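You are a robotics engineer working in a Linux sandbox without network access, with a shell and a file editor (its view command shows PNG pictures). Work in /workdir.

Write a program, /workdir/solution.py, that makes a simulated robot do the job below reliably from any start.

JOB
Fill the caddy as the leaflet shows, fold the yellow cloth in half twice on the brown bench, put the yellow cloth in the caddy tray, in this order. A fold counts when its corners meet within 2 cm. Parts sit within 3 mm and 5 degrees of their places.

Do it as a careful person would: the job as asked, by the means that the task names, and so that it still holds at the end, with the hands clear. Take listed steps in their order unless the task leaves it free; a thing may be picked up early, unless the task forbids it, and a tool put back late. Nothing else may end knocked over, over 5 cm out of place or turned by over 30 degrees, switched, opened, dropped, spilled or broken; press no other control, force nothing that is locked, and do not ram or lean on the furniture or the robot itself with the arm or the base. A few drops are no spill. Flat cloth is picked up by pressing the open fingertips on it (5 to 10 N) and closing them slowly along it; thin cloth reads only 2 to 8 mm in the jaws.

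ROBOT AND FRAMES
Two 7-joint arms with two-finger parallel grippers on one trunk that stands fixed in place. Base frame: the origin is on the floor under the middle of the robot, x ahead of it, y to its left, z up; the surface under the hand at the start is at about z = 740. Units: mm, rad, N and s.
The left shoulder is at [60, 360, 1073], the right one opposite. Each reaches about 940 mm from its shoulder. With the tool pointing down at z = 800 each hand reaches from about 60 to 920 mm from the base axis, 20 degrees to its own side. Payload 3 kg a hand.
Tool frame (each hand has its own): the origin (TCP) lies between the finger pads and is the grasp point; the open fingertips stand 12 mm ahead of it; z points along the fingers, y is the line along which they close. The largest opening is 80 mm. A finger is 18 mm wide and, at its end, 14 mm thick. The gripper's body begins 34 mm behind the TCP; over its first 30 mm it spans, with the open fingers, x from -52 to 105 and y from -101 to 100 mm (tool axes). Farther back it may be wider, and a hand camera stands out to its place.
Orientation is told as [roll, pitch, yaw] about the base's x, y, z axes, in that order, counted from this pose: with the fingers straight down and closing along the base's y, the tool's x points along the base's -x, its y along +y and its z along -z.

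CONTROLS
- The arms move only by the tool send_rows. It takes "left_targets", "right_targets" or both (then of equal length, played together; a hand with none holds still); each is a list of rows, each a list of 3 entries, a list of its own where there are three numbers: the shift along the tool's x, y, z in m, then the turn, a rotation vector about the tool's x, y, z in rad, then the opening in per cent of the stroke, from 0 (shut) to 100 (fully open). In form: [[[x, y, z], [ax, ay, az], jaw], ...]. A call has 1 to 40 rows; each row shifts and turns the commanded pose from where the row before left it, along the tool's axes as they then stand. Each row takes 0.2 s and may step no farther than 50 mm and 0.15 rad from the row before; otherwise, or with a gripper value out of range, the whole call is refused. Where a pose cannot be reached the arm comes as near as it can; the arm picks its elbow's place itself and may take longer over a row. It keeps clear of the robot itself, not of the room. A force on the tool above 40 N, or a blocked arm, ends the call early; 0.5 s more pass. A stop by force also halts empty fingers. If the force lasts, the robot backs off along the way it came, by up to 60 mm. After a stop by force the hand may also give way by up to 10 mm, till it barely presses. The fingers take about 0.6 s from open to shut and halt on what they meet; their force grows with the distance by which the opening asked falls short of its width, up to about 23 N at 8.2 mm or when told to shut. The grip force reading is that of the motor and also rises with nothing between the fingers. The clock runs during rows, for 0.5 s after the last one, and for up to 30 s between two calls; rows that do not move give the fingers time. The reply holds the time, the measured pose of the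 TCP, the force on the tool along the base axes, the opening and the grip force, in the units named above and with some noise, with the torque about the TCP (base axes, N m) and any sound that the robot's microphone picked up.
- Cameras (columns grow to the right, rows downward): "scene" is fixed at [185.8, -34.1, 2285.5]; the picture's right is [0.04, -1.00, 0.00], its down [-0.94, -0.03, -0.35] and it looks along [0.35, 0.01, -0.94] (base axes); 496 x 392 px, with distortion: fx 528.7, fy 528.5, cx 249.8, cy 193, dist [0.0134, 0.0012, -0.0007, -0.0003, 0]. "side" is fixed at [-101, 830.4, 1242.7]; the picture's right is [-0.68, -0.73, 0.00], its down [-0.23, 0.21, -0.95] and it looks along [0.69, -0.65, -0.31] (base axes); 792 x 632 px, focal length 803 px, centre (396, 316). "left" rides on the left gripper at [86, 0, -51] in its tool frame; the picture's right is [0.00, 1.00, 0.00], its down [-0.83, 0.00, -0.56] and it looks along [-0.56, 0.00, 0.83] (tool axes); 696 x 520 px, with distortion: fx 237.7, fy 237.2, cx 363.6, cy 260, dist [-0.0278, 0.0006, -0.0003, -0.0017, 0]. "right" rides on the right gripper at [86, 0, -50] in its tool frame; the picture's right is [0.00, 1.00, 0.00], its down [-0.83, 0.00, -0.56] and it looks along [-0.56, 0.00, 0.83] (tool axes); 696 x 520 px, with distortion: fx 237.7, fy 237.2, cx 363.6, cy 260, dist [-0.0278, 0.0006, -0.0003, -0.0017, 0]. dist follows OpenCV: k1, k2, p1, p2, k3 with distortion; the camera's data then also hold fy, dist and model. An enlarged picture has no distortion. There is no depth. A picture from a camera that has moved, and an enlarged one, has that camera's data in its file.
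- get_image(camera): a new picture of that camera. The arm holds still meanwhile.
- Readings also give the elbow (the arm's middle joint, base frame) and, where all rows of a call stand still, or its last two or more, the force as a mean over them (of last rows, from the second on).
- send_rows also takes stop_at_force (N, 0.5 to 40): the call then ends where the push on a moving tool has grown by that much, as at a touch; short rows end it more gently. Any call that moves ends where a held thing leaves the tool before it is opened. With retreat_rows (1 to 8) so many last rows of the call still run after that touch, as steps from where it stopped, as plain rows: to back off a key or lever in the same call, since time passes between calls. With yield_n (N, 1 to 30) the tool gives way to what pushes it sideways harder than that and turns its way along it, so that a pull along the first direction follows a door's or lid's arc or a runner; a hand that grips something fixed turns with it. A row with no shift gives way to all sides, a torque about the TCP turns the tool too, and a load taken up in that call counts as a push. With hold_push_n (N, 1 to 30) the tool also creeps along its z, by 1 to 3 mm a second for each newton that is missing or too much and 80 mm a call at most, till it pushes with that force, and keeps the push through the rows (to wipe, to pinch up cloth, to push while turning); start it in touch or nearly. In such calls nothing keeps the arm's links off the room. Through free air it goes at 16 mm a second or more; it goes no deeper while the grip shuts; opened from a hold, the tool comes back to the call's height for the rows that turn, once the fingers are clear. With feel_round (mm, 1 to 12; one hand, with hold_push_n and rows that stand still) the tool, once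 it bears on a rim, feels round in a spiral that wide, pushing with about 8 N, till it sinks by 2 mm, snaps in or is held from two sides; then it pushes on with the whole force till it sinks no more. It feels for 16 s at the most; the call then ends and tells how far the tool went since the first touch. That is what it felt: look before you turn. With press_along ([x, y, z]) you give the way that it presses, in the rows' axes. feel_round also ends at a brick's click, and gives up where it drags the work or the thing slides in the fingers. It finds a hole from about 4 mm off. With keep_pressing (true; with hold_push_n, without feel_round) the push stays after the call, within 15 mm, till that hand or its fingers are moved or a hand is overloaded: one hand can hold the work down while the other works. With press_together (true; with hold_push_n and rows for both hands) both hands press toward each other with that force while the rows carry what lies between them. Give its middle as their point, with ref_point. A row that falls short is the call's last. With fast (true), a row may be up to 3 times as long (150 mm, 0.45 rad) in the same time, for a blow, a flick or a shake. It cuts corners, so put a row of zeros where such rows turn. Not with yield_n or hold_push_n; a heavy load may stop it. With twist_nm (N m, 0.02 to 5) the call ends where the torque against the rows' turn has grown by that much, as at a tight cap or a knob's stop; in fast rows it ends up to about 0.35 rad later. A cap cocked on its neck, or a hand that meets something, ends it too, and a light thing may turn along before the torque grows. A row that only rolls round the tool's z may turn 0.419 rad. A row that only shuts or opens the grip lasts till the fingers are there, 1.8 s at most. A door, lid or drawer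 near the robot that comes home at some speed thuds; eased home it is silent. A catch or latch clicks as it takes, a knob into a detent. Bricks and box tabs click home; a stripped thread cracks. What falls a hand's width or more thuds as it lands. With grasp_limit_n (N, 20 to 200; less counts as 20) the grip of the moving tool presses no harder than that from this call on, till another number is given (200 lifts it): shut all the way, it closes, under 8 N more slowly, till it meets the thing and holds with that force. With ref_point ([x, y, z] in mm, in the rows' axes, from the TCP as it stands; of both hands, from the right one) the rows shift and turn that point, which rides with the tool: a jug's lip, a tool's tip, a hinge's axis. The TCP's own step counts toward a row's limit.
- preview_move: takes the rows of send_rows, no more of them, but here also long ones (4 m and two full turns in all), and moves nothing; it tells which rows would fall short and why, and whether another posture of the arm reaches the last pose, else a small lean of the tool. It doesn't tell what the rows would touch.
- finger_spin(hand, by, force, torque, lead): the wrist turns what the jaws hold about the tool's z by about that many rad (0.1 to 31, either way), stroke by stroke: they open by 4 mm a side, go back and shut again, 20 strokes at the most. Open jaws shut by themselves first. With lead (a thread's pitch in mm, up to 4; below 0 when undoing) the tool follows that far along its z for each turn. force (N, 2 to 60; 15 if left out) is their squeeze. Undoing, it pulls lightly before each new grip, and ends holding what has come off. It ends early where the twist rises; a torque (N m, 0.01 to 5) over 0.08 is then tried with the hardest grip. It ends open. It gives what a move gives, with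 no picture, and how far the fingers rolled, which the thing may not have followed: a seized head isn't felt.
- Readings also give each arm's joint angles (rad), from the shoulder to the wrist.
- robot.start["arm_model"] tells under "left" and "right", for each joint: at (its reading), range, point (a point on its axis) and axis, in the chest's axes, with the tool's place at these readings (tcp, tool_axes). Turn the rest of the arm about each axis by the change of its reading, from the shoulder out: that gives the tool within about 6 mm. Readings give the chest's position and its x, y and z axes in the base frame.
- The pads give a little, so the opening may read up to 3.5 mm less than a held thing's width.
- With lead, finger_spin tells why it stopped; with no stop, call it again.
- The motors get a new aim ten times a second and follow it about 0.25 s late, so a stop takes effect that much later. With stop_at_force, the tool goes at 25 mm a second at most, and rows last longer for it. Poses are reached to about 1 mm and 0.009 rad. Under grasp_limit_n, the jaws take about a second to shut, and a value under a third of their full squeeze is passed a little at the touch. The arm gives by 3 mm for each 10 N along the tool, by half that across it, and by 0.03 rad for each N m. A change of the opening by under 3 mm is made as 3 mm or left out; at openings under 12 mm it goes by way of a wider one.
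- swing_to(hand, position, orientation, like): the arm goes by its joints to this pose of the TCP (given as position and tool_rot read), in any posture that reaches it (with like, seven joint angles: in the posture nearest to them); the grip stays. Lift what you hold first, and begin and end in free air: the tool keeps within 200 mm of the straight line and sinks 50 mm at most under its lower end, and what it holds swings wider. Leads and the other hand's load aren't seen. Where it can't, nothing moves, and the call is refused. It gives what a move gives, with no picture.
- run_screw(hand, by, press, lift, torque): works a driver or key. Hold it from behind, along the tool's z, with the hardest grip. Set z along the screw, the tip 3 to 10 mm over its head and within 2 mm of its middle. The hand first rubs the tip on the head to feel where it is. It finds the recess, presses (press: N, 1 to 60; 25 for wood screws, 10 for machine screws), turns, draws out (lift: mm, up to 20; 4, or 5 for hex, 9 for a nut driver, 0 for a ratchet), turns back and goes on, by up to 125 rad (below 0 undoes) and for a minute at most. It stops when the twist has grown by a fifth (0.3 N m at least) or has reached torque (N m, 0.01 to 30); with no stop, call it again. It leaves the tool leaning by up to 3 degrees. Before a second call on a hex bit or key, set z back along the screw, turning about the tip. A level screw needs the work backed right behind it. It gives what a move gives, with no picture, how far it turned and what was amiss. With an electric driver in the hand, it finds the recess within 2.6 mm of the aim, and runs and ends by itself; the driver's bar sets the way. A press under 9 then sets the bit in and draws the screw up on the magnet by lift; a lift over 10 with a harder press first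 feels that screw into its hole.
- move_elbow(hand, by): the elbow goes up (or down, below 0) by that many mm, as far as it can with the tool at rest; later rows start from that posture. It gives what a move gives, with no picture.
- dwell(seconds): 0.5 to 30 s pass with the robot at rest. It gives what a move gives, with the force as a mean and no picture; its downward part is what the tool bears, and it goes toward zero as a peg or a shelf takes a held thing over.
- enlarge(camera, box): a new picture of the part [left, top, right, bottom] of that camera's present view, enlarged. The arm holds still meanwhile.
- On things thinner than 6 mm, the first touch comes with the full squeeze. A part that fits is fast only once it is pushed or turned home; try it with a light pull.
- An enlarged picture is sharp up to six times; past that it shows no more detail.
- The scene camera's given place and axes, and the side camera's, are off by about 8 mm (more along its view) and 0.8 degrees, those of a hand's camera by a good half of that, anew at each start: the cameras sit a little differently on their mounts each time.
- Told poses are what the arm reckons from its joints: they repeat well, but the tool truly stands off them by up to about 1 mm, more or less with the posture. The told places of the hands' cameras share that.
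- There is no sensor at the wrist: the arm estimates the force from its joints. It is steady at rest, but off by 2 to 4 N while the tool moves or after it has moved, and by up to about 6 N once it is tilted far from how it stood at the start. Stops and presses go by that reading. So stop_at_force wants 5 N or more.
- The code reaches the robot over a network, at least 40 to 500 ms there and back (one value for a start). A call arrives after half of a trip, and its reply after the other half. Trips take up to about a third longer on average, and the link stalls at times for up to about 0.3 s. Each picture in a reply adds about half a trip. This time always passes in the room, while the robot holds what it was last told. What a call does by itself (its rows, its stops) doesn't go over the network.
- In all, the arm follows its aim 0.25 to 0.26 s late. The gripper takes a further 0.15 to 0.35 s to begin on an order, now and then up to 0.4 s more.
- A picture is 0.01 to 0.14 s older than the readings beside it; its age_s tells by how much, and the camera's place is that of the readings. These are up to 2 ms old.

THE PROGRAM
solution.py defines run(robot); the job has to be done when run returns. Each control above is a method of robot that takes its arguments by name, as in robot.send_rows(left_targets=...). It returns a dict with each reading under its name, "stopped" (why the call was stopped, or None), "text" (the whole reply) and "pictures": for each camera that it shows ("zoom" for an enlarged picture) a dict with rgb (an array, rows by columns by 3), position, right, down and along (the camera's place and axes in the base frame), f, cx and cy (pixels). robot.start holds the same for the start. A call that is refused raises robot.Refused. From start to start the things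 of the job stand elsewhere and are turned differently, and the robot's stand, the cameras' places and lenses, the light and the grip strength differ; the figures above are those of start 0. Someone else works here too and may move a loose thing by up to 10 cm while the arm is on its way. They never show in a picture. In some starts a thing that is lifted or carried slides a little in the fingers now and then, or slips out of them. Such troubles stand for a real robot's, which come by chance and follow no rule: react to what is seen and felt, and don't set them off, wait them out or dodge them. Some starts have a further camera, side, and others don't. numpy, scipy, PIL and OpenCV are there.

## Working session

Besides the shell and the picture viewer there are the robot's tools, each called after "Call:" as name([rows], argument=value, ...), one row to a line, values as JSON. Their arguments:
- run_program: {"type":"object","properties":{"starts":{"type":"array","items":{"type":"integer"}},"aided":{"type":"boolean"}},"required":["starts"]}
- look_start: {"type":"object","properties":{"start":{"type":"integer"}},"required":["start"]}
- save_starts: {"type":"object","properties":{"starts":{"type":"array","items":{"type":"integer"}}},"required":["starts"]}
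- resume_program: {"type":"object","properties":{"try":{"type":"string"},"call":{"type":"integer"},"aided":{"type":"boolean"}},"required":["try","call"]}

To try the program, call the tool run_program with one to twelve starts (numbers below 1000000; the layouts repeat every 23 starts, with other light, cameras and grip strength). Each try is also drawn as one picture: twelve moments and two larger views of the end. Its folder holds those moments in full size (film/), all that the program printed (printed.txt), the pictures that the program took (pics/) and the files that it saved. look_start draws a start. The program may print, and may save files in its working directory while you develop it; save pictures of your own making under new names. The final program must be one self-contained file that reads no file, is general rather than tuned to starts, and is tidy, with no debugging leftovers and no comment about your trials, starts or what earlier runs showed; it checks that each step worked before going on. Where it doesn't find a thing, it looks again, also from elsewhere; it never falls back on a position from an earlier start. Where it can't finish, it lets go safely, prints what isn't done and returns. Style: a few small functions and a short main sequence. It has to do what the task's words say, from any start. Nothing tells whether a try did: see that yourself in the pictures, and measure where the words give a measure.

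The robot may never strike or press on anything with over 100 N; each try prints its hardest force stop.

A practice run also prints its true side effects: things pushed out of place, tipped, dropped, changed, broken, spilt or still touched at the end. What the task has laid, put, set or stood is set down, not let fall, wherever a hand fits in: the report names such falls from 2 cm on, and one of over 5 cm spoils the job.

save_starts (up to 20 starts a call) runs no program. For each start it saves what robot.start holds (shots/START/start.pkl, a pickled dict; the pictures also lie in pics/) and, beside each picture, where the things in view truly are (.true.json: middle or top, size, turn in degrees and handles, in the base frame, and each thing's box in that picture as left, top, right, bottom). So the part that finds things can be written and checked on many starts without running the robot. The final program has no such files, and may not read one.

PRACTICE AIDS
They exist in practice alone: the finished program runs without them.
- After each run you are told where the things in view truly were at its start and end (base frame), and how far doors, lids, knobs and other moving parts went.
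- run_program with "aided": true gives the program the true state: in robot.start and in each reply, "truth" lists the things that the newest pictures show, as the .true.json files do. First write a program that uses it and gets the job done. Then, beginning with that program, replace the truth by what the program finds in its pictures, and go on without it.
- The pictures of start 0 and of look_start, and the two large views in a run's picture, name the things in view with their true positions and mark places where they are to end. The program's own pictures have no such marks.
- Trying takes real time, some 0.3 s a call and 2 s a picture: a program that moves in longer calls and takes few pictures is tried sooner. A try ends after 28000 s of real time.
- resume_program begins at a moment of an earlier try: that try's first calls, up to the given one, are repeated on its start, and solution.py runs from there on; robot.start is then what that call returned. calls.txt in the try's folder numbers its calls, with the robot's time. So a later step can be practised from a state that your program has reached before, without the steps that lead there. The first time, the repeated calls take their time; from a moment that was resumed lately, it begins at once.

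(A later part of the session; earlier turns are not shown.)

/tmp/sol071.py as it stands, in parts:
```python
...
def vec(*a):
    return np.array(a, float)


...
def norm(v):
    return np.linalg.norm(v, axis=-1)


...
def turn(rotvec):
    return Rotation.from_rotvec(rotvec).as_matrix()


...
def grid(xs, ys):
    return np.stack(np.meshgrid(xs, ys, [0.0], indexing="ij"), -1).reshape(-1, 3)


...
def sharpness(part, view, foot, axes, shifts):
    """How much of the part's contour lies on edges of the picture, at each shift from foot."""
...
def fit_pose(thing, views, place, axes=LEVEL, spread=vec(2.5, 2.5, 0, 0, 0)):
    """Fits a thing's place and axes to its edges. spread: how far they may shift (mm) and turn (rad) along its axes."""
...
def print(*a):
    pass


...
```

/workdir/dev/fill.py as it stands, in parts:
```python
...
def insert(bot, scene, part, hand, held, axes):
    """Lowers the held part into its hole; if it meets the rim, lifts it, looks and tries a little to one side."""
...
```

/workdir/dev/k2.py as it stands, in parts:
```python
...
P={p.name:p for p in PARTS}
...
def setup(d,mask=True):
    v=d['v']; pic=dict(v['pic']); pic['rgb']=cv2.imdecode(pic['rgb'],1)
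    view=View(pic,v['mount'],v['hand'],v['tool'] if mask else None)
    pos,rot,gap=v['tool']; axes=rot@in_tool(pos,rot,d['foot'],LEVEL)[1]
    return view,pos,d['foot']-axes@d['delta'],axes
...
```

```bash
cd /workdir; sed -n 310,346p dev/fill.py; cat dev/core.py
```

```text
    way = [(position + lift * UP, axes, None) for position, axes, *_ in poses for lift in (90, 0, 90)]
    return bot.reaches({hand: way[:-1], other(hand): [parked(other(hand))]})


def plan_standing(bot, scene, part, home):
    """The next carry for an upright part: into its hole if that is wanted and goes well, else to a place that both hands reach."""
    def first_to_do(plans, least):
        for plan in sorted((plan for plan in plans if plan.merit > least), key=first, reverse=True)[:10]:
            if can_follow(bot, plan.hand, (foot + plan.height * UP, plan.here), (plan.goal + plan.height * UP, plan.there)):
                return plan
            log("unreachable", round(plan.merit, 1), plan.hand, plan.goal)

    foot, spots = scene.poses[part][0], free_spots(scene, part)
    elsewhere = (norm(spots - foot) > 90) | (not stands(*scene.poses[part]))
    direct, good = list(plans_to(scene, part, scene.seat(part))) if home else [], 5 if elsewhere.all() else -15
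    relays = (plan._replace(merit=plan.merit - 3) for spot in spots[elsewhere] for plan in plans_to(scene, part, spot))
    return first_to_do(direct, good) or first_to_do([plan for plan in direct if plan.merit <= good] + list(relays), -15)


def grip_point(part, foot, axes, height):
    """The point on the part's axis at this height, or as near above it as the fingertips allow."""
    point, balls = foot + height * axes[:, 2], part.balls(foot, axes)
    return at(point, max(point[2], (balls[:, 2] - balls[:, 3]).min() + 16))


def can_stand(held):
    """Whether a hand that holds a part like this can stand it on the bench."""
    return held[1][2, 2] < -0.53 and ((KEEL - held[0]) @ held[1][:, 2]).min() > 1


def lifts(scene, part):
    """(merit, hand, height, position, axes, how it is then held) for grips on a fallen part; those that can stand it up count most."""
    foot, own = scene.poses[part]
    near, heading = surroundings(scene, part, foot), yaw_of("left", own)
    for hand, yaw, tilt in product(HANDS, np.arange(0, 6, np.pi / (1 + 2 * (abs(own[2, 2]) > 0.98))), np.radians([-42, -34, -20, 0, 14, 26, 33])):
        axes, found = aim(heading + yaw, tilt), []
        for height in part.grips():
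"""Fills the caddy in the leaflet's order, folds the yellow cloth in half twice on the bench, and lays it in the caddy's tray.

Everything is found with the two hand cameras. Lengths are in mm and angles in rad, in the base frame unless told otherwise.
"""
from collections import namedtuple
from functools import cached_property
from itertools import islice, permutations, product

import cv2
import numpy as np
from scipy.ndimage import gaussian_filter, gaussian_filter1d, maximum_filter, maximum_filter1d, minimum_filter1d, uniform_filter1d
from scipy.optimize import least_squares
from scipy.spatial.transform import Rotation

HANDS = ("left", "right")
SIDE = {"left": 1, "right": -1}
DOWN = np.diag([-1.0, 1.0, -1.0])
UP = np.array([0.0, 0.0, 1.0])
LEVEL = np.eye(3)
BENCH = 740.0
CHANCE = np.random.default_rng(0)


class Trouble(Exception):
    """A step could not be completed."""


# ---------------------------------------------------------------- geometry

def first(items):
    return items[0]


def vec(*a):
    return np.array(a, float)


def at(xy, z):
    return vec(xy[0], xy[1], z)


def norm(v):
    return np.linalg.norm(v, axis=-1)


def unit(v):
    return v / (norm(v)[..., None] + 1e-12)


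def turn(rotvec):
    return Rotation.from_rotvec(rotvec).as_matrix()


def ahead(heading):
    return turn(heading * UP)[:, 0]


def circle(n):
    a = np.arange(n) * 2 * np.pi / n
    return np.column_stack([np.cos(a), np.sin(a), 0 * a])


def grid(xs, ys):
    return np.stack(np.meshgrid(xs, ys, [0.0], indexing="ij"), -1).reshape(-1, 3)


def square(span, step):
    return grid(*[np.arange(-span, span + step / 2, step)] * 2)


def aim(yaw=0.0, tilt=0.0):
    """Tool axes with the fingers leaning forward by tilt, then turned about the vertical by yaw."""
    return turn(yaw * UP) @ turn([0, -tilt, 0]) @ DOWN


def yaw_of(hand, axes):
    """The tool's yaw, counted on the side to which this wrist can turn."""
    middle = -0.9 * SIDE[hand]
    return (np.arctan2(-axes[0, 1], axes[1, 1]) - middle + np.pi) % (2 * np.pi) - np.pi + middle


def blend(hand, one, another, shares):
    """Tool axes on the way from one to another."""
    yaw = yaw_of(hand, another) - yaw_of(hand, one)
    lean = Rotation.from_matrix(one.T @ turn(-yaw * UP) @ another).as_rotvec()
    return [turn(yaw * t * UP) @ one @ turn(lean * t) for t in shares]


def shoulder(hand):
    return vec(60, 360 * SIDE[hand], 1073)


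def bearing(hand, point):
    d = point[:2] - shoulder(hand)[:2]
    return np.arctan2(d[1], d[0])


def spare_reach(hand, point, axes):
    """How many mm the arm could still stretch at this pose."""
    d = point - 207 * axes[:, 2] - shoulder(hand)
    along = d @ axes[:, 2]
    return 715 - np.hypot(along, np.sqrt(d @ d - along ** 2) - 88)


def within_reach(hand, position, axes):
    """The pose, drawn toward the shoulder as far as the arm needs."""
    while spare_reach(hand, position, axes) < 25:
        position = position + 10 * unit(shoulder(hand) - position + [0, 0, -200]) * [1, 1, 0.1]
    return position, axes


# Balls (x, y, z, radius) that fill a hand and its wrist, in tool axes.
HAND_BALLS = vec((0, 0, -8, 22), *[(0, y, -66, 42) for y in (-66, -33, 0, 33, 66)], (60, 0, -75, 35), (100, 0, -75, 38),
                 *[(0, 0, z, 58) for z in (-130, -180, -230)])


def room_between(one, another):
    """The distance between two hands, each given as (position, axes)."""
    a, b = (position + HAND_BALLS[:, :3] @ axes.T for position, axes in (one, another))
    return (norm(a[:, None] - b) - HAND_BALLS[:, 3] - HAND_BALLS[:, 3:]).min()


# ---------------------------------------------------------------- cameras

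def sample(image, pixels):
    """Interpolated values of an image at pixels of any shape; zero outside it."""
    flat = pixels.reshape(-1, 2)
    padded = np.zeros((len(flat) // 1000 * 1000 + 1000, 2), np.float32)
    padded[:len(flat)] = flat
    out = cv2.remap(image, padded.reshape(-1, 1000, 2), None, cv2.INTER_LINEAR)
    return out.reshape((-1,) + image.shape[2:])[:len(flat)].reshape(pixels.shape[:-1] + image.shape[2:])


class View:
    """A picture with its camera model; mount is the correction of the camera's told place."""

    def __init__(self, picture, mount=np.zeros(6), hand=None, tool=None):
        self.picture, self.hand, self.tool = picture, hand, tool
        self.rgb = picture["rgb"]
        self.focal = vec(picture["f"], picture.get("fy", picture["f"]))
        self.centre = vec(picture["cx"], picture["cy"])
        self.dist = np.asarray(picture.get("dist", np.zeros(5)), float)
        self.maps = {}
        self.remount(mount)

    def remount(self, mount):
        told = np.column_stack([self.picture[k] for k in ("right", "down", "along")])
        self.axes = told @ turn(mount[3:])
        self.eye = self.picture["position"] + told @ mount[:3]

    def pixels(self, points):
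        c = (np.asarray(points, float) - self.eye) @ self.axes
        x, y = (np.clip(c[..., k] / np.maximum(c[..., 2], 1e-3), -2.2, 2.2) for k in (0, 1))
        k1, k2, p1, p2, k3 = self.dist
        s = x * x + y * y
        g = 1 + s * (k1 + s * (k2 + s * k3))
        u = x * g + 2 * p1 * x * y + p2 * (s + 2 * x * x)
        v = y * g + p1 * (s + 2 * y * y) + 2 * p2 * x * y
        return np.stack([u, v], -1) * self.focal + self.centre

    def shows(self, pixels):
        return sample(self.open, pixels) > 0.99

    @cached_property
    def open(self):
        """One where the view is not blocked by the hand's own fingers and body."""
        mask = np.ones(self.rgb.shape[:2], np.uint8)
        if self.tool:
            position, axes, gap = self.tool
            finger = [(x, gap / 2 + y, z) for x in (-12, 12) for y, z in ((-2, 15), (17, 15), (-2, -12), (8, -34), (42, -34))]
            body = [(x, y, z) for x, z in ((-40, -32), (22, -32), (22, -60)) for y in (-110, 110)]
            for part in (vec(*finger), vec(*finger) * [1, -1, 1], vec(*body)):
                cv2.fillConvexPoly(mask, cv2.convexHull(self.pixels(position + part @ axes.T).astype(np.int32)), 0)
        return mask.astype(np.float32)

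    @cached_property
    def soft(self):
        return cv2.GaussianBlur(self.rgb.astype(np.float32), (0, 0), 0.7)

    @cached_property
    def tint(self):
        """Colours relative to the bench's: log ratios red/green and blue/green, and log brightness."""
        px = self.pixels(grid(np.arange(540, 1000, 8), np.arange(-320, 320, 8) + np.clip(self.eye[1], -200, 200)) + BENCH * UP)
        rgb = sample(self.soft, px[self.shows(px)]) + 1
        warm = (rgb[:, 0] > 1.1 * rgb[:, 2]) & (rgb[:, 0] < 2 * rgb[:, 2])
        bench = np.median(rgb[warm], 0) if warm.sum() > 20 else vec(170, 140, 120)
        f = np.log((self.soft + 12) / (bench + 12))
        return np.stack([f[..., 0] - f[..., 1], f[..., 2] - f[..., 1], f.mean(-1)], -1).astype(np.float32)

    def edges(self, points, across, reach, brighter=False):
        """Finds the strongest edge within reach (mm) across each point.

        Returns which were found, and for these the normal of the plane through the eye and the edge, in camera axes."""
        pixel = norm(points - self.eye)[:, None] / self.focal[0]
        t = np.linspace(-1, 1, 61) * (reach + 3 * pixel)
        px = self.pixels(points[:, None] + t[..., None] * across[:, None])
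        slope = np.gradient(np.sqrt(sample(self.soft, px)), axis=1) / ((t[:, 1:2] - t[:, :1]) / pixel)[..., None]
        strength = np.maximum(slope.sum(2), 0) / 1.7 if brighter else norm(slope)
        best = np.argmax(strength * (np.abs(t) <= reach + pixel), 1)[:, None]
        peak, where = np.take_along_axis(strength, best, 1), np.take_along_axis(t, best, 1)
        weight = np.maximum(strength - 0.6 * peak, 0) * (np.abs(t - where) < 2 * pixel) + 1e-9
        ray = unit(points + across * ((t * weight).sum(1) / weight.sum(1))[:, None] - self.eye)
        found = (peak[:, 0] > 0.2) & self.shows(px[:, 10]) & self.shows(px[:, -11])
        return found, unit(across - ray * (across * ray).sum(1)[:, None])[found] @ self.axes

    def miss(self, points, planes):
        """How far (mm) the points lie off the planes that edges gave."""
        return (((points - self.eye) @ self.axes) * planes).sum(1)


# ---------------------------------------------------------------- the robot

class Bot:
    """Absolute moves and calibrated views on top of the robot's controls."""

    def __init__(self, robot):
        self.robot = robot
        self.state = dict(robot.start)
        self.jaw = {h: min(80.0, self.gap(h)) for h in HANDS}
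        self.mount = {h: np.zeros(6) for h in HANDS}
        self.early = {}
        for h in HANDS:
            picture = self.state["pictures"].get(h) or self.call("get_image", camera=h)["pictures"][h]
            self.early[h] = View(picture), self.pos(h), self.rot(h)

    def call(self, name, **args):
        try:
            reply = getattr(self.robot, name)(**args)
        except self.robot.Refused as refusal:
            raise Trouble(f"{name} was refused: {refusal}") from refusal
        self.state.update(reply)
        return reply

    def pos(self, hand):
        return vec(*self.state[hand + "_position"])

    def rot(self, hand):
        return Rotation.from_euler("xyz", self.state[hand + "_tool_rot"]).as_matrix() @ DOWN

    def gap(self, hand):
        return self.state[hand + "_finger_gap"]

    def look(self, hand, points=None):
        """A picture of the hand's camera: whole, or enlarged to the given points."""
        if points is None:
            picture = self.call("get_image", camera=hand)["pictures"][hand]
        else:
            picture = self.call("enlarge", camera=hand, box=self.box_round(hand, points))["pictures"]["zoom"]
        return View(picture, self.mount[hand], hand, (self.pos(hand), self.rot(hand), self.gap(hand)))

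    def box_round(self, hand, points):
        """The part of the hand camera's present view that holds the points, worked out from its first picture."""
        view, position, axes = self.early[hand]
        view.remount(self.mount[hand])
        size = vec(*view.rgb.shape[1::-1])
        px = np.clip(view.pixels(position + (points - self.pos(hand)) @ self.rot(hand) @ axes.T), 0, size)
        half = size / 2 * np.clip((np.ptp(px, axis=0) / size).max() * 1.1, 1 / 5, 0.9)
        middle = np.clip((px.min(0) + px.max(0)) / 2, half, size - half)
        return [int(round(v)) for v in np.r_[middle - half, middle + half]]

    def rows(self, paths, step, spin):
        """Rows for {hand: [(position, axes, opening in mm), ...]}; None keeps a value."""
        now = {h: (self.pos(h), self.rot(h), self.jaw[h]) for h in paths}
        rows = {h: [] for h in paths}
        for k in range(max(map(len, paths.values()))):
            legs, n = {}, 1
            for h, path in paths.items():
                goal = path[min(k, len(path) - 1)]
                (p0, r0, _), now[h] = now[h], tuple(a if b is None else b for a, b in zip(now[h], goal))
                p, r, _ = now[h]
                yaw = yaw_of(h, r) - yaw_of(h, r0)
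                lean = Rotation.from_matrix(r0.T @ turn(-yaw * UP) @ r).magnitude()
                legs[h] = p - p0, r0, r
                n = max(n, int(np.ceil(max(norm(p - p0) / step, (abs(yaw) + lean) / spin))))
            for h, (shift, r0, r) in legs.items():
                axes = blend(h, r0, r, np.arange(n + 1) / n)
                rows[h] += [[(a.T @ shift / n / 1000).tolist(), Rotation.from_matrix(a.T @ b).as_rotvec().tolist(),
                             float(now[h][2]) / 0.8] for a, b in zip(axes, axes[1:])]
        return rows

    def keeps_apart(self, rows):
        """Whether the rows leave room between the hands."""
        poses = {h: (self.pos(h), self.rot(h)) for h in HANDS}
        least = min(room_between(*poses.values()) - 2, 10)
        for step in zip(*rows.values()):
            for h, (shift, spin, _) in zip(rows, step):
                poses[h] = poses[h][0] + poses[h][1] @ shift * 1000, poses[h][1] @ turn(spin)
            if room_between(*poses.values()) < least:
                return False
        return True

    def reaches(self, paths):
        """Whether the hands could follow these paths."""
        rows = self.rows(paths, 120, 0.4)
        targets = {h + "_targets": r[:40] for h, r in rows.items()}
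        try:
            return self.keeps_apart(rows) and "every row is in reach" in self.robot.preview_move(**targets)["text"]
        except self.robot.Refused:
            return False

    def play(self, rows, **options):
        if not self.keeps_apart(rows):
            raise Trouble("the hands would meet")
        for i in range(0, max(map(len, rows.values())), 40):
            part = {h: r[i:i + 40] for h, r in rows.items()}
            reply = self.call("send_rows", **{h + "_targets": r for h, r in part.items()}, **options)
            self.jaw.update({h: r[-1][2] * 0.8 for h, r in part.items()})
            if reply["stopped"]:
                return reply["stopped"]

    def both(self, paths, step=45.0, spin=0.145, **options):
        """Moves the hands together; returns why the move was stopped, if it was."""
        return self.play(self.rows(paths, step, spin), **options)

    def move(self, hand, *path, **options):
        return self.both({hand: path}, **options)

    def grip(self, hand, opening, **options):
        return self.play({hand: [[[0, 0, 0], [0, 0, 0], opening / 0.8]]}, **options)

    def swing(self, hand, position, axes, like):
        """Goes to a pose in the arm's posture nearest to the given joint angles."""
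        angles = Rotation.from_matrix(axes @ DOWN).as_euler("xyz")
        try:
            self.call("swing_to", hand=hand, position=position.tolist(), orientation=angles.tolist(), like=like)
        except Trouble:
            log("REFUSED")
            self.move(hand, (position, axes, None))
```

```bash
cd /workdir; cat dev/items.py dev/main.py; cat dev/k2.py dev/k3.py
```

```text
# ---------------------------------------------------------------- the parts and the caddy

# Mean and spread of each colour, as View.tint gives it.
COLOURS = {
    "amber": ((0.26, -0.35, -0.80), (0.13, 0.19, 0.33)), "cream": ((-0.10, 0.05, 0.12), (0.05, 0.06, 0.30)),
    "black": ((-0.13, 0.16, -0.90), (0.08, 0.09, 0.50)), "bristle": ((-0.06, -0.04, 0.08), (0.04, 0.055, 0.32)),
    "metal": ((-0.16, 0.16, 0.05), (0.06, 0.08, 0.32)), "red": ((0.75, -0.05, -0.75), (0.25, 0.12, 0.40)),
    "orange": ((0.33, -0.52, -0.30), (0.14, 0.24, 0.38)), "green": ((-0.38, 0.03, -0.45), (0.13, 0.09, 0.45)),
    "blue": ((-0.47, 0.60, -0.35), (0.17, 0.20, 0.45)), "white": ((-0.16, 0.15, 0.38), (0.06, 0.07, 0.22)),
}
BLOCK = BENCH + 27.5
SEAT = BENCH + 8


def likeness(view, colour):
    """A map of how much each pixel looks like the colour."""
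    if colour not in view.maps:
        mean, spread = COLOURS[colour]
        view.maps[colour] = (np.exp(-(((view.tint - mean) / spread) ** 2).sum(2) / 3) * view.open).astype(np.float32)
    return view.maps[colour]


def upright(axes):
    return axes[2, 2] > 0.995


def stands(foot, axes):
    """Whether a part in this pose stands squarely on the bench."""
    return axes[2, 2] > 0.9999 and foot[2] == BENCH


def sticks_out(points, foot, axes):
    """Which points of a part show, given that it may sit in a hole."""
    return points[:, 2] > BLOCK * (upright(axes) and abs(foot[2] - SEAT) < 4)


def round_the_axis(z, r, ways):
    """Points (or directions) with the given heights and radii, each in all the level ways."""
    return (z[:, None, None] * UP + r[:, None, None] * ways).reshape(-1, 3)


def across_rings(points, eye):
    """The outward way across the pictures of circles round the z axis."""
    way = unit(np.cross(np.cross(UP, points), points - eye))
    return way * np.sign((way[:, :2] * points[:, :2]).sum(1))[:, None]


class Part:
    """A solid of revolution. outline lists (height, radius, colour of the piece that ends there) from the foot up."""

    brighter = False

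    def __init__(self, name, hole, hold, outline):
        self.name, self.hole, self.bore, self.hold = name, vec(*hole[:2], 0), hole[2], hold
        self.corners = vec((0, 0), *[o[:2] for o in outline])
        colours = np.array([o[2] for o in outline])
        steps = np.diff(self.corners, axis=0)
        self.faces = unit(steps[:, ::-1] * [-1, 1])
        self.banded = colours[1:] != colours[:-1]
        counts = np.ceil(norm(steps) / 8).astype(int) * (norm(steps) > 2)
        piece = np.repeat(np.arange(len(steps)), counts)
        share = np.concatenate([(np.arange(n) + 0.5) / max(n, 1) for n in counts])
        self.z, self.r = (self.corners[piece] + share[:, None] * steps[piece]).T
        self.nz, self.nr = self.faces[piece].T
        self.points, self.normals = round_the_axis(self.z, self.r, circle(14)), round_the_axis(self.nz, self.nr, circle(14))
        self.areas = np.repeat(self.r * norm(steps)[piece] / counts[piece], 14)
        self.colours = np.repeat(colours[piece], 14)
        self.height, self.radius = self.corners.max(0)
        self.colour = max(set(colours) - {"cream", "metal"}, key=lambda c: self.areas[self.colours == c].sum())

    def width(self, height):
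        """How thick the part is for fingers at this height."""
        return 2 * np.interp(height + np.arange(-10, 11), *self.corners.T).max()

    def grips(self):
        """The heights at which the part is thick and even enough for the fingers."""
        return [h for h in np.arange(self.hold % 8 + 16, self.height - 4, 8) if np.interp(h, *self.corners.T) > max(7, self.width(h) / 2 - 1)]

    def hold_at(self, tilt):
        """The height to grip at, so that the top stays clear of the gripper's body."""
        return max(self.hold, (self.corners[:, 0] - (31 - self.corners[:, 1] * abs(np.sin(tilt))) / np.cos(tilt)).max())

    def scores(self, view, foot, shifts, axes=LEVEL):
        """How well the picture's colours agree with the part at each shift from foot."""
        points, normals = foot + self.points @ axes.T, self.normals @ axes.T
        facing = (normals * unit(view.eye - points)).sum(1)
        weight = self.areas * facing * (facing > 0.3) * sticks_out(points, foot, axes)
        total, shares = np.zeros(len(shifts)), 1e-9
        for colour in set(self.colours[weight > 0]):
            alike, mine = likeness(view, colour), self.colours == colour
            inside, rim = mine & (weight > 0), mine & (np.abs(facing) < 0.25) & (self.areas > 12)
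            share = np.sqrt(weight[inside].sum())
            total += sample(alike, view.pixels(shifts[:, None] + points[inside])) @ weight[inside] / share
            if rim.any():
                total -= share * sample(alike, view.pixels(shifts[:, None] + points[rim] + 4 * normals[rim])).mean(1)
            shares += share
        return total / shares

    def contour(self, eye):
        """Points on the flanks, rims and colour borders that show from eye, and the ways across them (own axes)."""
        cos = (self.r - self.nz * (eye[2] - self.z) / (self.nr + 1e-9)) / (norm(eye[:2]) + 1e-9)
        on = np.abs(cos) < 0.9
        angle = np.arctan2(eye[1], eye[0]) + np.arccos(cos[on])[:, None] * [-1, 1]
        ways = np.stack([np.cos(angle), np.sin(angle), 0 * angle], -1)
        rims = round_the_axis(*self.corners[1:-1].T, circle(32))
        below, above = ((round_the_axis(*f.T, circle(32)) * unit(eye - rims)).sum(1) for f in (self.faces[:-1], self.faces[1:]))
        bend = self.faces[1:, 0] * self.faces[:-1, 1] - self.faces[1:, 1] * self.faces[:-1, 0]
        rims = rims[(below * above < 0) & np.repeat(bend > 0.4, 32) | (np.minimum(below, above) > 0.3) & np.repeat(self.banded, 32)]
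        return (np.vstack([round_the_axis(self.z[on], self.r[on], ways), rims]),
                np.vstack([round_the_axis(self.nz[on], self.nr[on], ways), across_rings(rims, eye)]))

    def balls(self, foot, axes):
        """Balls (x, y, z, radius) that fill the part."""
        return np.column_stack([foot + self.z[:, None] * axes[:, 2], self.r])

    def box(self, foot, axes=LEVEL, margin=8):
        return foot + np.vstack([(self.radius + margin) * circle(8) + z * UP for z in (-margin, self.height + margin)]) @ axes.T


class Hole:
    """The rim of a part's hole; it is looked for and measured like a part."""

    brighter, hold = True, 0.0

    def __init__(self, radius):
        self.radius = radius

    def scores(self, view, centre, shifts, axes=LEVEL):
        inner, outer = (view.pixels(centre + shifts[:, None] + (self.radius + d) * circle(20)) for d in (-2.2, 2.2))
        step = (sample(view.tint[..., 2], outer) - sample(view.tint[..., 2], inner)) * view.shows(outer) * view.shows(inner)
        return np.clip(step / 0.3, -1, 1).mean(1) - 0.3

    def contour(self, eye):
        return self.radius * circle(48), across_rings(self.radius * circle(48), eye)


# In the leaflet's order: the hole's place from the caddy's middle with its radius, the lowest height to grip at, the outline.
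PARTS = [
    Part("oil bottle", (-77.5, 40, 20.5), 94, [
        (0.3, 19.3, "amber"), (23.5, 20.3, "amber"), (59.9, 20.1, "cream"), (65.2, 19.4, "amber"), (83.5, 10, "amber"),
        (83.6, 11.7, "black"), (99.2, 11.4, "black"), (100, 0, "black")]),
    Part("wax brush", (-75.5, -40, 10.5), 93, [
        (0.4, 9.5, "red"), (30.9, 9.5, "red"), (58.5, 7.6, "red"), (74.3, 9.9, "red"), (74.4, 10.3, "metal"), (91.7, 10.1, "metal"),
        (107.9, 11.4, "bristle"), (117.6, 8.8, "bristle"), (121.3, 0, "bristle")]),
    Part("touch-up pen", (-75.5, -103, 8.45), 88, [
        (0.8, 7.75, "orange"), (29.4, 8.35, "orange"), (69.7, 8.1, "cream"), (78.8, 8.4, "orange"), (110.7, 8.2, "orange"),
        (111.6, 0, "orange")]),
    Part("wax tin", (-135.5, 85, 27.45), 28, [
        (0, 25.95, "metal"), (3.6, 26.9, "metal"), (31.4, 27.05, "green"), (42.1, 27.2, "metal"), (43, 23.7, "metal"), (43, 0, "green")]),
    Part("filler stick", (-138.5, -5, 14.5), 55, [
        (0.7, 13.4, "blue"), (21.5, 14.2, "blue"), (45.8, 14.15, "cream"), (77.1, 13.9, "blue"), (77.3, 0, "blue")]),
    Part("graphite puffer", (-138.5, -85, 12.5), 56, [
        (0.4, 11.5, "black"), (23.15, 12.3, "black"), (54.6, 12.2, "metal"), (61.75, 11.2, "black"), (67.4, 7.1, "black"),
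        (75.8, 6.85, "white"), (78.5, 3.4, "white"), (95.6, 2, "white"), (96, 0, "white")]),
]
HOLE = {part: Hole(part.bore) for part in PARTS}
SEEN = 0.25


def fit(residuals, start):
    return least_squares(residuals, start, loss="soft_l1", f_scale=0.2).x


def search(thing, view, place, span, step=2.0, axes=LEVEL):
    """The best place for a part or a hole within span of place, and its score."""
    shifts = square(span, step)
    scores = thing.scores(view, place, shifts, axes)
    return place + shifts[scores.argmax()], scores.max()


def sight(thing, view, place, reach, axes=LEVEL):
    """The thing's own edge points that the view shows, and the planes in which it shows them."""
    points, across = thing.contour((view.eye - place) @ axes)
    found, planes = view.edges(place + points @ axes.T, across @ axes.T, reach, thing.brighter)
    return points[found], planes


def sharpness(part, view, foot, axes, shifts):
    """How much of the part's contour lies on edges of the picture, at each shift from foot."""
    points, across = (a @ axes.T for a in part.contour((view.eye - foot) @ axes))
    one, another = (view.pixels(foot + shifts[:, None] + points + d * across) for d in (-0.7, 0.7))
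    step = norm(np.sqrt(sample(view.soft, one)) - np.sqrt(sample(view.soft, another)))
    counted = sticks_out(foot + points, foot, axes)
    return (np.minimum(step / 1.5, 1) * view.shows(one) * view.shows(another)) @ counted / max(counted.sum(), 1)


def fit_pose(thing, views, place, axes=LEVEL, spread=vec(2.5, 2.5, 0, 0, 0)):
    """Fits a thing's place and axes to its edges. spread: how far they may shift (mm) and turn (rad) along its axes."""
    def pose(x):
        turned = axes @ turn(at(x[3:] * spread[3:], 0))
        return place + axes @ (x[:3] * spread[:3]) + thing.hold * (axes - turned)[:, 2], turned

    def residuals(x):
        moved, turned = pose(x)
        return np.concatenate([view.miss(moved + points @ turned.T, planes) for view, points, planes in seen] + [0.25 * x])

    x = np.zeros(5)
    for reach in (2.6, 1.8, 1.2, 0.7):
        seen = [(view, *sight(thing, view, pose(x)[0], reach, pose(x)[1])) for view in views]
        x = fit(residuals, x)
    return pose(x)


def fit_caddy(views, free, middle, axes):
    """Fits the caddy's middle and axes to the rims of its free holes."""
    def residuals(x):
        turned = turn(x[3] / 100 * UP) @ axes
        misses = [view.miss(middle + x[:3] + turned @ p.hole + points, planes) for view, p, points, planes in rims]
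        return np.concatenate(misses + [x * [0.05, 0.05, 0.5, 0.5]])

    x = np.zeros(4)
    for reach in (2.5, 1.2, 0.6):
        rims = [(view, p, *sight(HOLE[p], view, middle + x[:3] + turn(x[3] / 100 * UP) @ axes @ p.hole, reach)) for view in views for p in free]
        x = fit(residuals, x)
    return middle + x[:3], turn(x[3] / 100 * UP) @ axes


def scan_standing(part, views):
    """Searches the whole bench for a standing part, view by view; returns its foot and the score."""
    best = None, -1.0
    for view in views:
        for tile in grid(np.arange(580, 1000, 100), np.arange(-800, 900, 100)) + BENCH * UP:
            if norm((tile - view.eye)[:2]) < 560 and view.shows(view.pixels(tile + square(50, 50))).any():
                best = max(best, search(part, view, tile, 50, 5 if part.radius < 15 else 8.3), key=lambda b: b[1])
    return best


def leaning(heading, lean):
    """The axes of a part whose top leans toward the heading; at a right angle it lies."""
    return turn(heading * UP) @ turn([0, lean, 0])


def say_in(view, points):
    """How much a view counts at these points: the nearer, the more."""
    return view.shows(view.pixels(points)) * np.minimum(280 / norm(points - view.eye), 1) ** 2.5


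def best_views(views, points):
    """(weight, view) for the views that show the points best; the weights add up to nearly one."""
    says = sorted(((say_in(view, points).mean(), view) for view in views), key=first, reverse=True)[:3]
    return [(say / (sum(map(first, says)) + 0.1), view) for say, view in says]


def likely_places(part, views):
    """Places on or over the bench at which the views agree on the part's main colour."""
    xs, ys = np.arange(500, 1020, 6.0), np.arange(-1030, 850, 6.0)
    points = grid(xs, ys).reshape(len(xs), -1, 3) + (BENCH + vec(12, 26, 40, 54))[:, None, None, None] * UP
    says = [say_in(view, points) for view in views]
    alike = sum(say * sample(likeness(view, part.colour), view.pixels(points)) for say, view in zip(says, views)) / (sum(says) + 0.1)
    alike = gaussian_filter(alike, (0, 1, 1)) - 1.3 * gaussian_filter(alike, (0, 7, 7))
    peaks = (alike == maximum_filter(alike, (7, 9, 9))) & (alike > 0.03)
    return points[peaks][np.argsort(-alike[peaks])[:6]]


def pose_near(part, views, place, headings, lean, resting):
    """The foot and axes at which the part takes in place and best fits the colours, resting on the bench or not."""
    def best_of(middles, heading, lean):
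        axes, rest = leaning(heading, lean), BENCH + part.height / 2 * abs(np.cos(lean)) + part.radius * abs(np.sin(lean))
        middles[:, 2] = rest if resting else np.maximum(middles[:, 2], rest - 4)
        middles = np.unique(middles, axis=0)
        foot, shifts = middles.mean(0) - part.height / 2 * axes[:, 2], middles - middles.mean(0)
        scores = sum(weight * part.scores(view, foot, shifts, axes) for weight, view in weighted)
        return scores.max(), middles[scores.argmax()], heading, lean

    weighted = best_views(views, place + square(30, 30))
    cube, along = vec(*product((0, -1, 1), repeat=3)), np.linspace(-0.4, 0.4, 9)[:, None, None] * part.height
    tried = [best_of((place + along * leaning(heading, lean)[:, 2] + 6 * cube[::2]).reshape(-1, 3), heading, lean) for heading in headings]
    for size in (8, 6, 4, 3, 2, 1):
        _, middle, heading, lean = max(tried, key=first)
        turns = np.unique(cube[:, :2] * [lean != 0, not resting], axis=0) * size / 45
        tried = [best_of(middle + size * cube, heading + a, lean + b) for a, b in turns]
    return middle - part.height / 2 * leaning(heading, lean)[:, 2], leaning(heading, lean)


def play_of(foot, axes):
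    """How far a fit may shift and turn a part in this pose."""
    return vec(2.5, 2.5, 0.8, 0, 0) if stands(foot, axes) else vec(2.5, 2.5, 2.5, 0.03, 0.03)


def judge(part, views, foot, axes):
    """Fits a supposed pose to the edges. Returns (score, foot, axes); the score counts both colours and edges."""
    weighted, still = best_views(views, part.box(foot, axes, 0)), np.zeros((1, 3))
    fitted, axes = fit_pose(part, [view for weight, view in weighted if weight > 0.1], foot, axes, play_of(foot, axes))
    foot = at(fitted, foot[2]) if stands(foot, axes) else fitted
    colours, edges = sum(weight * np.r_[part.scores(view, foot, still, axes), sharpness(part, view, foot, axes, still)] for weight, view in weighted)
    return colours * edges, foot, axes


def scan_for(part, views, seat):
    """Searches for a part that may stand or lie on the bench, sit in its hole, or lean on something. Returns (score, foot, axes)."""
    places, halves = likely_places(part, views), np.radians(np.arange(0, 360, 22.5)).reshape(2, -1)
    rests = [([0], 0), ([0], np.pi)] + [(half, np.pi / 2) for half in halves]
    resting = [pose_near(part, views, place, *rest, True) for place in places for rest in rests]
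    aloft = [pose_near(part, views, place, half, lean, False) for place in places[:3] for half in halves for lean in (0.4, 1.2)]
    found = [(trust, judge(part, views, *pose)) for trust, poses in ((1.2, [(seat, LEVEL)]), (1, resting), (0.75, aloft)) for pose in poses]
    return max(found, key=lambda f: f[0] * f[1][0])[1]


def scan_for_caddy(views, free):
    """Searches for the pattern of the free and the filled holes; returns the caddy's middle, its axes and the score."""
    xs, ys = np.arange(400, 1100, 2.0), np.arange(-1000, 500, 2.0)
    best = None, None, -1.0
    for view in views:
        px = view.pixels(grid(xs, ys).reshape(len(xs), -1, 3) + BLOCK * UP)
        light, shown = sample(view.tint[..., 2], px), view.shows(px)
        rims = {p: sample(likeness(view, p.colour), px) if p not in free else 0 for p in PARTS}
        for part in free:
            for c in circle(16)[:, :2]:
                inner, outer = (np.rint(-c * (part.bore + d) / 2).astype(int) for d in (-3.5, 3.5))
                step = (np.roll(light, outer, (0, 1)) - np.roll(light, inner, (0, 1))) * np.roll(shown, outer, (0, 1))
                rims[part] = rims[part] + np.clip(step / 0.3, -1, 1) * np.roll(shown, inner, (0, 1)) / 16
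        for yaw in np.radians(np.arange(-40, 41, 2)):
            axes = turn(yaw * UP)
            total = sum(np.roll(rims[p], np.rint(-axes @ p.hole / 2).astype(int)[:2], (0, 1)) for p in PARTS) / len(PARTS)
            i, j = np.unravel_index(total.argmax(), total.shape)
            best = max(best, (vec(xs[i], ys[j], BLOCK), axes, total[i, j] - 0.3 - 0.02 * abs(yaw)), key=lambda b: b[2])
    return best


def calibrate(views, places):
    """Solves for both hand cameras' mounts and for the places of the things that their views show."""
    sightings = []
    for view in views:
        for thing, place in places.items():
            if norm(place - view.eye) < 480:
                found, score = search(thing, view, place, 22)
                if score > SEEN:
                    sightings.append((view, thing, *sight(thing, view, fit_pose(thing, [view], found)[0], 0.7)))
    things, spread = list(places), vec(4, 4, 4, 0.007, 0.007, 0.007)

    def unpack(x):
        return ({h: x[6 * k:6 * k + 6] * spread for k, h in enumerate(HANDS)},
                {t: places[t] + at(x[12 + 2 * k:], 0) for k, t in enumerate(things)})

    def residuals(x):
        mounts, where = unpack(x)
        for view in views:
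            view.remount(mounts[view.hand])
        misses = [view.miss(where[thing] + points, planes) for view, thing, points, planes in sightings]
        return np.concatenate(misses + [x[:12], x[12:] / 20])

    mounts, where = unpack(fit(residuals, np.zeros(12 + 2 * len(things))))
    for view in views:
        view.remount(mounts[view.hand])
    return mounts, where


# ---------------------------------------------------------------- the job

def clear_hands(bot):
    """Sets down whatever is still held and takes both hands away from the bench."""
    try:
        let_go(bot)
        for hand in HANDS:
            withdraw(bot, hand)
    except Trouble as trouble:
        print("The hands are not parked:", trouble)


def run(robot):
    bot, scene = Bot(robot), Scene()
    try:
        calibrate_cameras(bot, scene, survey(bot, scene))
        find_front(bot, scene)
        fill_caddy(bot, scene)
        fold_and_stow(bot, scene)
    except Trouble as trouble:
        undone = [f"the {part.name} is not in the caddy" for part in scene.loose] + ["the cloth is not folded and in the tray"]
        print(f"Giving up: {trouble}. Not done:", "; ".join(undone))
    clear_hands(bot)
import pickle,numpy as np,sys,cv2,time
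sys.path.insert(0,'/tmp')
from sol071 import *
from builtins import print
from multiprocessing import Pool
np.set_printoptions(suppress=True,precision=1)
P={p.name:p for p in PARTS}
D=[d for d in pickle.load(open('/tmp/held.pkl','rb')) if d['tilt']<45]
def setup(d,mask=True):
    v=d['v']; pic=dict(v['pic']); pic['rgb']=cv2.imdecode(pic['rgb'],1)
    view=View(pic,v['mount'],v['hand'],v['tool'] if mask else None)
    pos,rot,gap=v['tool']; axes=rot@in_tool(pos,rot,d['foot'],LEVEL)[1]
    return view,pos,d['foot']-axes@d['delta'],axes
def est(d,mode):
    part=P[d['name']]; view,pos,foot,axes=setup(d,False)
    slides = (grid([0], [-1, 0, 1]) @ axes.T - np.arange(-12, 40, 0.6)[:, None, None] * axes[:, 2]).reshape(-1, 3)
    found=[]
    for pitch in np.radians(np.arange(-12, 12.1, 0.75)):
        turned = axes @ turn([0, pitch, 0])
        place = pos + turned @ axes.T @ (foot - pos)
        e=sharpness(part, view, place, turned, slides); c=part.scores(view,place,slides,turned)
        found.append((pitch,place,turned,e,c))
    out={}
    for name,f in dict(A=lambda e,c,p:e-0.5*abs(p),B=lambda e,c,p:e+0.3*c-0.5*abs(p)).items():
        sc,place,turned,e,c=max(((f(e,c,p).max(),place+slides[f(e,c,p).argmax()],turned,e[f(e,c,p).argmax()],c[f(e,c,p).argmax()]) for p,place,turned,e,c in found),key=first)
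        far=max(np.where(norm(pl+slides-place)>8,f(e,c,p),-9).max() for p,pl,t,e,c in found)
        mv=setup(d,True)[0]
        for tag,vw in (('n',view),('m',mv)):
            new=fit_pose(part,[vw],place,turned,vec(0.3,1,2,0.006,0.006))
            out[name+tag]=np.r_[new[0]+part.height/2*new[1][:,2]-d['centre'],np.degrees(np.arccos(new[1][2,2]))-d['tilt'],sc,sc-far,e,c]
    return out
def job(d): return est(d,0)
if __name__=='__main__':
    t=time.time()
    with Pool(2) as p: R=p.map(job,D,8)
    pickle.dump(R,open('/tmp/k2.pkl','wb')); print(time.time()-t)
    for k in R[0]:
        E=np.array([r[k] for r in R]); print(k,'median',np.median(E[:,:4],0),'p95',np.percentile(abs(E[:,:4]),95,axis=0),'margin p1,p5',np.percentile(E[:,5],[1,5])*100)
        for d,e in zip(D,E):
            if abs(e[2])>3.2 or abs(e[3])>2.6 or abs(e[:2]).max()>4: print('   ',d['run'],d['call'],d['name'],e[:4],(e[4:]*100).round())
import glob,re,pickle,sys,numpy as np,cv2,collections
sys.path.insert(0,'/tmp')
from sol071 import *
from builtins import print
np.set_printoptions(suppress=True,precision=2,linewidth=200)
P={p.name:p for p in PARTS}; D=collections.defaultdict(list)
for r in sorted(glob.glob('/workdir/runs/06[4579]_*')+glob.glob('/workdir/runs/07[1-9]_*')):
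    try: L=open(r+'/log.txt').read().split('\n'); V={v['call']:v for v in pickle.load(open(r+'/views.pkl','rb'))}
    except Exception as e: continue
    for l in L:
        m=re.search(r'\] INSERT (.*?) \(.*?\) (-?[\d.]+) \[(.*?)\]',l)
        if m: name,hole,depth=m.group(1),np.array(m.group(3).split(),float),m.group(2)
        m=re.search(r' c(\d+)\] seated (-?[\d.]+)',l)
        if m:
            v=V[int(m.group(1))]; pic=dict(v['pic']); pic['rgb']=cv2.imdecode(pic['rgb'],1); view=View(pic,v['mount'],v['hand'],v['tool']); part=P[name]
            t=[t for t in v['truth'] if t['name'].endswith(name.split()[-1])]
            seat=at(hole,SEAT); sh=square(2.5,0.5)
            e=sharpness(part,view,seat,LEVEL,sh); c=part.scores(view,seat,sh)
            up=sharpness(part,view,seat+7*UP,LEVEL,sh).max()
            f,a=fit_pose(part,[view],seat+sh[e.argmax()],LEVEL,vec(1,1,3,.03,.03))
            D[name].append((e.max(),c[e.argmax()],up,f[2]-SEAT,np.degrees(np.arccos(a[2,2])),r[14:],m.group(1),depth,t and (t[0]['tilt'],t[0]['foot_top_z'][0])))
for k,v in D.items():
    v.sort(); a=np.array([x[:5] for x in v]); print(k,'median',np.median(a,0),'max',a.max(0))
    for x in v[:7]: print('    ',np.array(x[:5]),x[5:])
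```

```bash
cd /workdir; cp dev/fill.py dev/fill_071.py; cp dev/cloth.py dev/cloth_071.py; cat > dev/k6.py <<'EOF'
import pickle,numpy as np,sys,cv2,time
sys.path.insert(0,'/tmp'); sys.path.insert(0,'/workdir/dev')
from k2 import *
def est(d):
    part=P[d['name']]; view,pos,foot,axes=setup(d,False)
    slides = (grid([0], [-1, 0, 1]) @ axes.T - np.arange(-12, 40, 0.6)[:, None, None] * axes[:, 2]).reshape(-1, 3)
    found=[]
    for pitch in np.radians(np.arange(-12, 12.1, 0.75)):
        turned = axes @ turn([0, pitch, 0])
        place = pos + turned @ axes.T @ (foot - pos)
        found.append((pitch,place,turned,sharpness(part, view, place, turned, slides)))
    out={}; mv=setup(d,True)[0]
    for name,k in dict(p0=0,p2=0.002,p4=0.004).items():
        f=lambda e,p: e-0.5*abs(p)-k*norm(slides)
        sc,place,turned=max(((f(e,p).max(),place+slides[f(e,p).argmax()],turned) for p,place,turned,e in found),key=first)
        new=fit_pose(part,[mv],place,turned,vec(0.3,1,2,0.006,0.006))
        out[name]=np.r_[new[0]+part.height/2*new[1][:,2]-d['centre'],np.degrees(np.arccos(new[1][2,2]))-d['tilt'],sc,foot+part.height/2*axes[:,2]-d['centre']]
    return out
if __name__=='__main__':
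    t=time.time()
    with Pool(2) as p: R=p.map(est,D,8)
    print(time.time()-t,len(D))
    for k in R[0]:
        E=np.array([r[k] for r in R]); print(k,'median',np.median(E[:,:4],0),'p95',np.percentile(abs(E[:,:4]),95,axis=0))
        for d,e in zip(D,E):
            if abs(e[2])>3.2 or abs(e[3])>2.6 or abs(e[:2]).max()>4 or (k=='p2' and e[4]<0.66): print('   ',d['run'],d['call'],d['name'],e[:4],round(e[4],2),'prior',e[5:])
EOF
python dev/k6.py 2>&1 | cut -c1-150
```

```text
43.28988289833069 504
p0 median [-0.5  0.3  0.7  0.2] p95 [2.  1.9 1.8 0.9]
    064_start7 186 wax tin [-2.1 -1.9  8.3  0.4] 0.57 prior [-4.6 -2.3  0.6]
    065_start13 196 wax brush [ 0.   1.2 -8.6  0.4] 0.58 prior [ 2.1  0.7 -5.4]
    065_start20 203 touch-up pen [-0.   0.5  3.3  0.1] 0.88 prior [0.4 1.7 4. ]
    065_start20 280 filler stick [-6.1  0.9  4.8  0.3] 0.95 prior [-2.   0.2 29.5]
    065_start20 287 filler stick [-4.8  0.5  3.5 -2.4] 0.94 prior [-5.8  0.6  4.8]
    065_start3 371 graphite puffer [-1.2  1.8 18.4  0.1] 0.84 prior [-1.4  1.7  5.7]
    065_start4 101 wax brush [-1.3  3.   4.7  1.9] 0.82 prior [-2.3  4.1  0.7]
p2 median [-0.5  0.3  0.7  0.2] p95 [2.  1.9 1.8 0.9]
    064_start7 186 wax tin [-2.1 -1.9  8.3  0.4] 0.56 prior [-4.6 -2.3  0.6]
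    065_start13 196 wax brush [ 0.   1.2 -8.6  0.4] 0.58 prior [ 2.1  0.7 -5.4]
    065_start20 203 touch-up pen [-0.   0.5  3.3  0.1] 0.87 prior [0.4 1.7 4. ]
    065_start20 280 filler stick [-6.1  0.9  4.8  0.3] 0.9 prior [-2.   0.2 29.5]
    065_start20 287 filler stick [-4.8  0.5  3.5 -2.4] 0.94 prior [-5.8  0.6  4.8]
    065_start3 371 graphite puffer [-1.2  1.8 18.4  0.1] 0.81 prior [-1.4  1.7  5.7]
    065_start4 101 wax brush [-1.3  3.   4.7  1.9] 0.82 prior [-2.3  4.1  0.7]
p4 median [-0.5  0.2  0.7  0.2] p95 [2.  1.9 1.8 0.9]
    064_start7 186 wax tin [-1.4 -0.9  7.1 -1. ] 0.55 prior [-4.6 -2.3  0.6]
    065_start13 196 wax brush [ 0.   1.2 -8.6  0.4] 0.57 prior [ 2.1  0.7 -5.4]
    065_start20 73 wax brush [-6.8  8.5 -0.   2.1] 0.67 prior [-5.2 11.2  4.4]
    065_start20 203 touch-up pen [-0.   0.5  3.3  0.1] 0.87 prior [0.4 1.7 4. ]
    065_start20 280 filler stick [-6.1  0.9  4.8  0.3] 0.84 prior [-2.   0.2 29.5]
    065_start20 287 filler stick [-4.8  0.5  3.5 -2.4] 0.94 prior [-5.8  0.6  4.8]
    065_start3 371 graphite puffer [-1.2  1.8 18.4  0.1] 0.79 prior [-1.4  1.7  5.7]
    065_start4 101 wax brush [-1.3  3.   4.7  1.9] 0.81 prior [-2.3  4.1  0.7]
```

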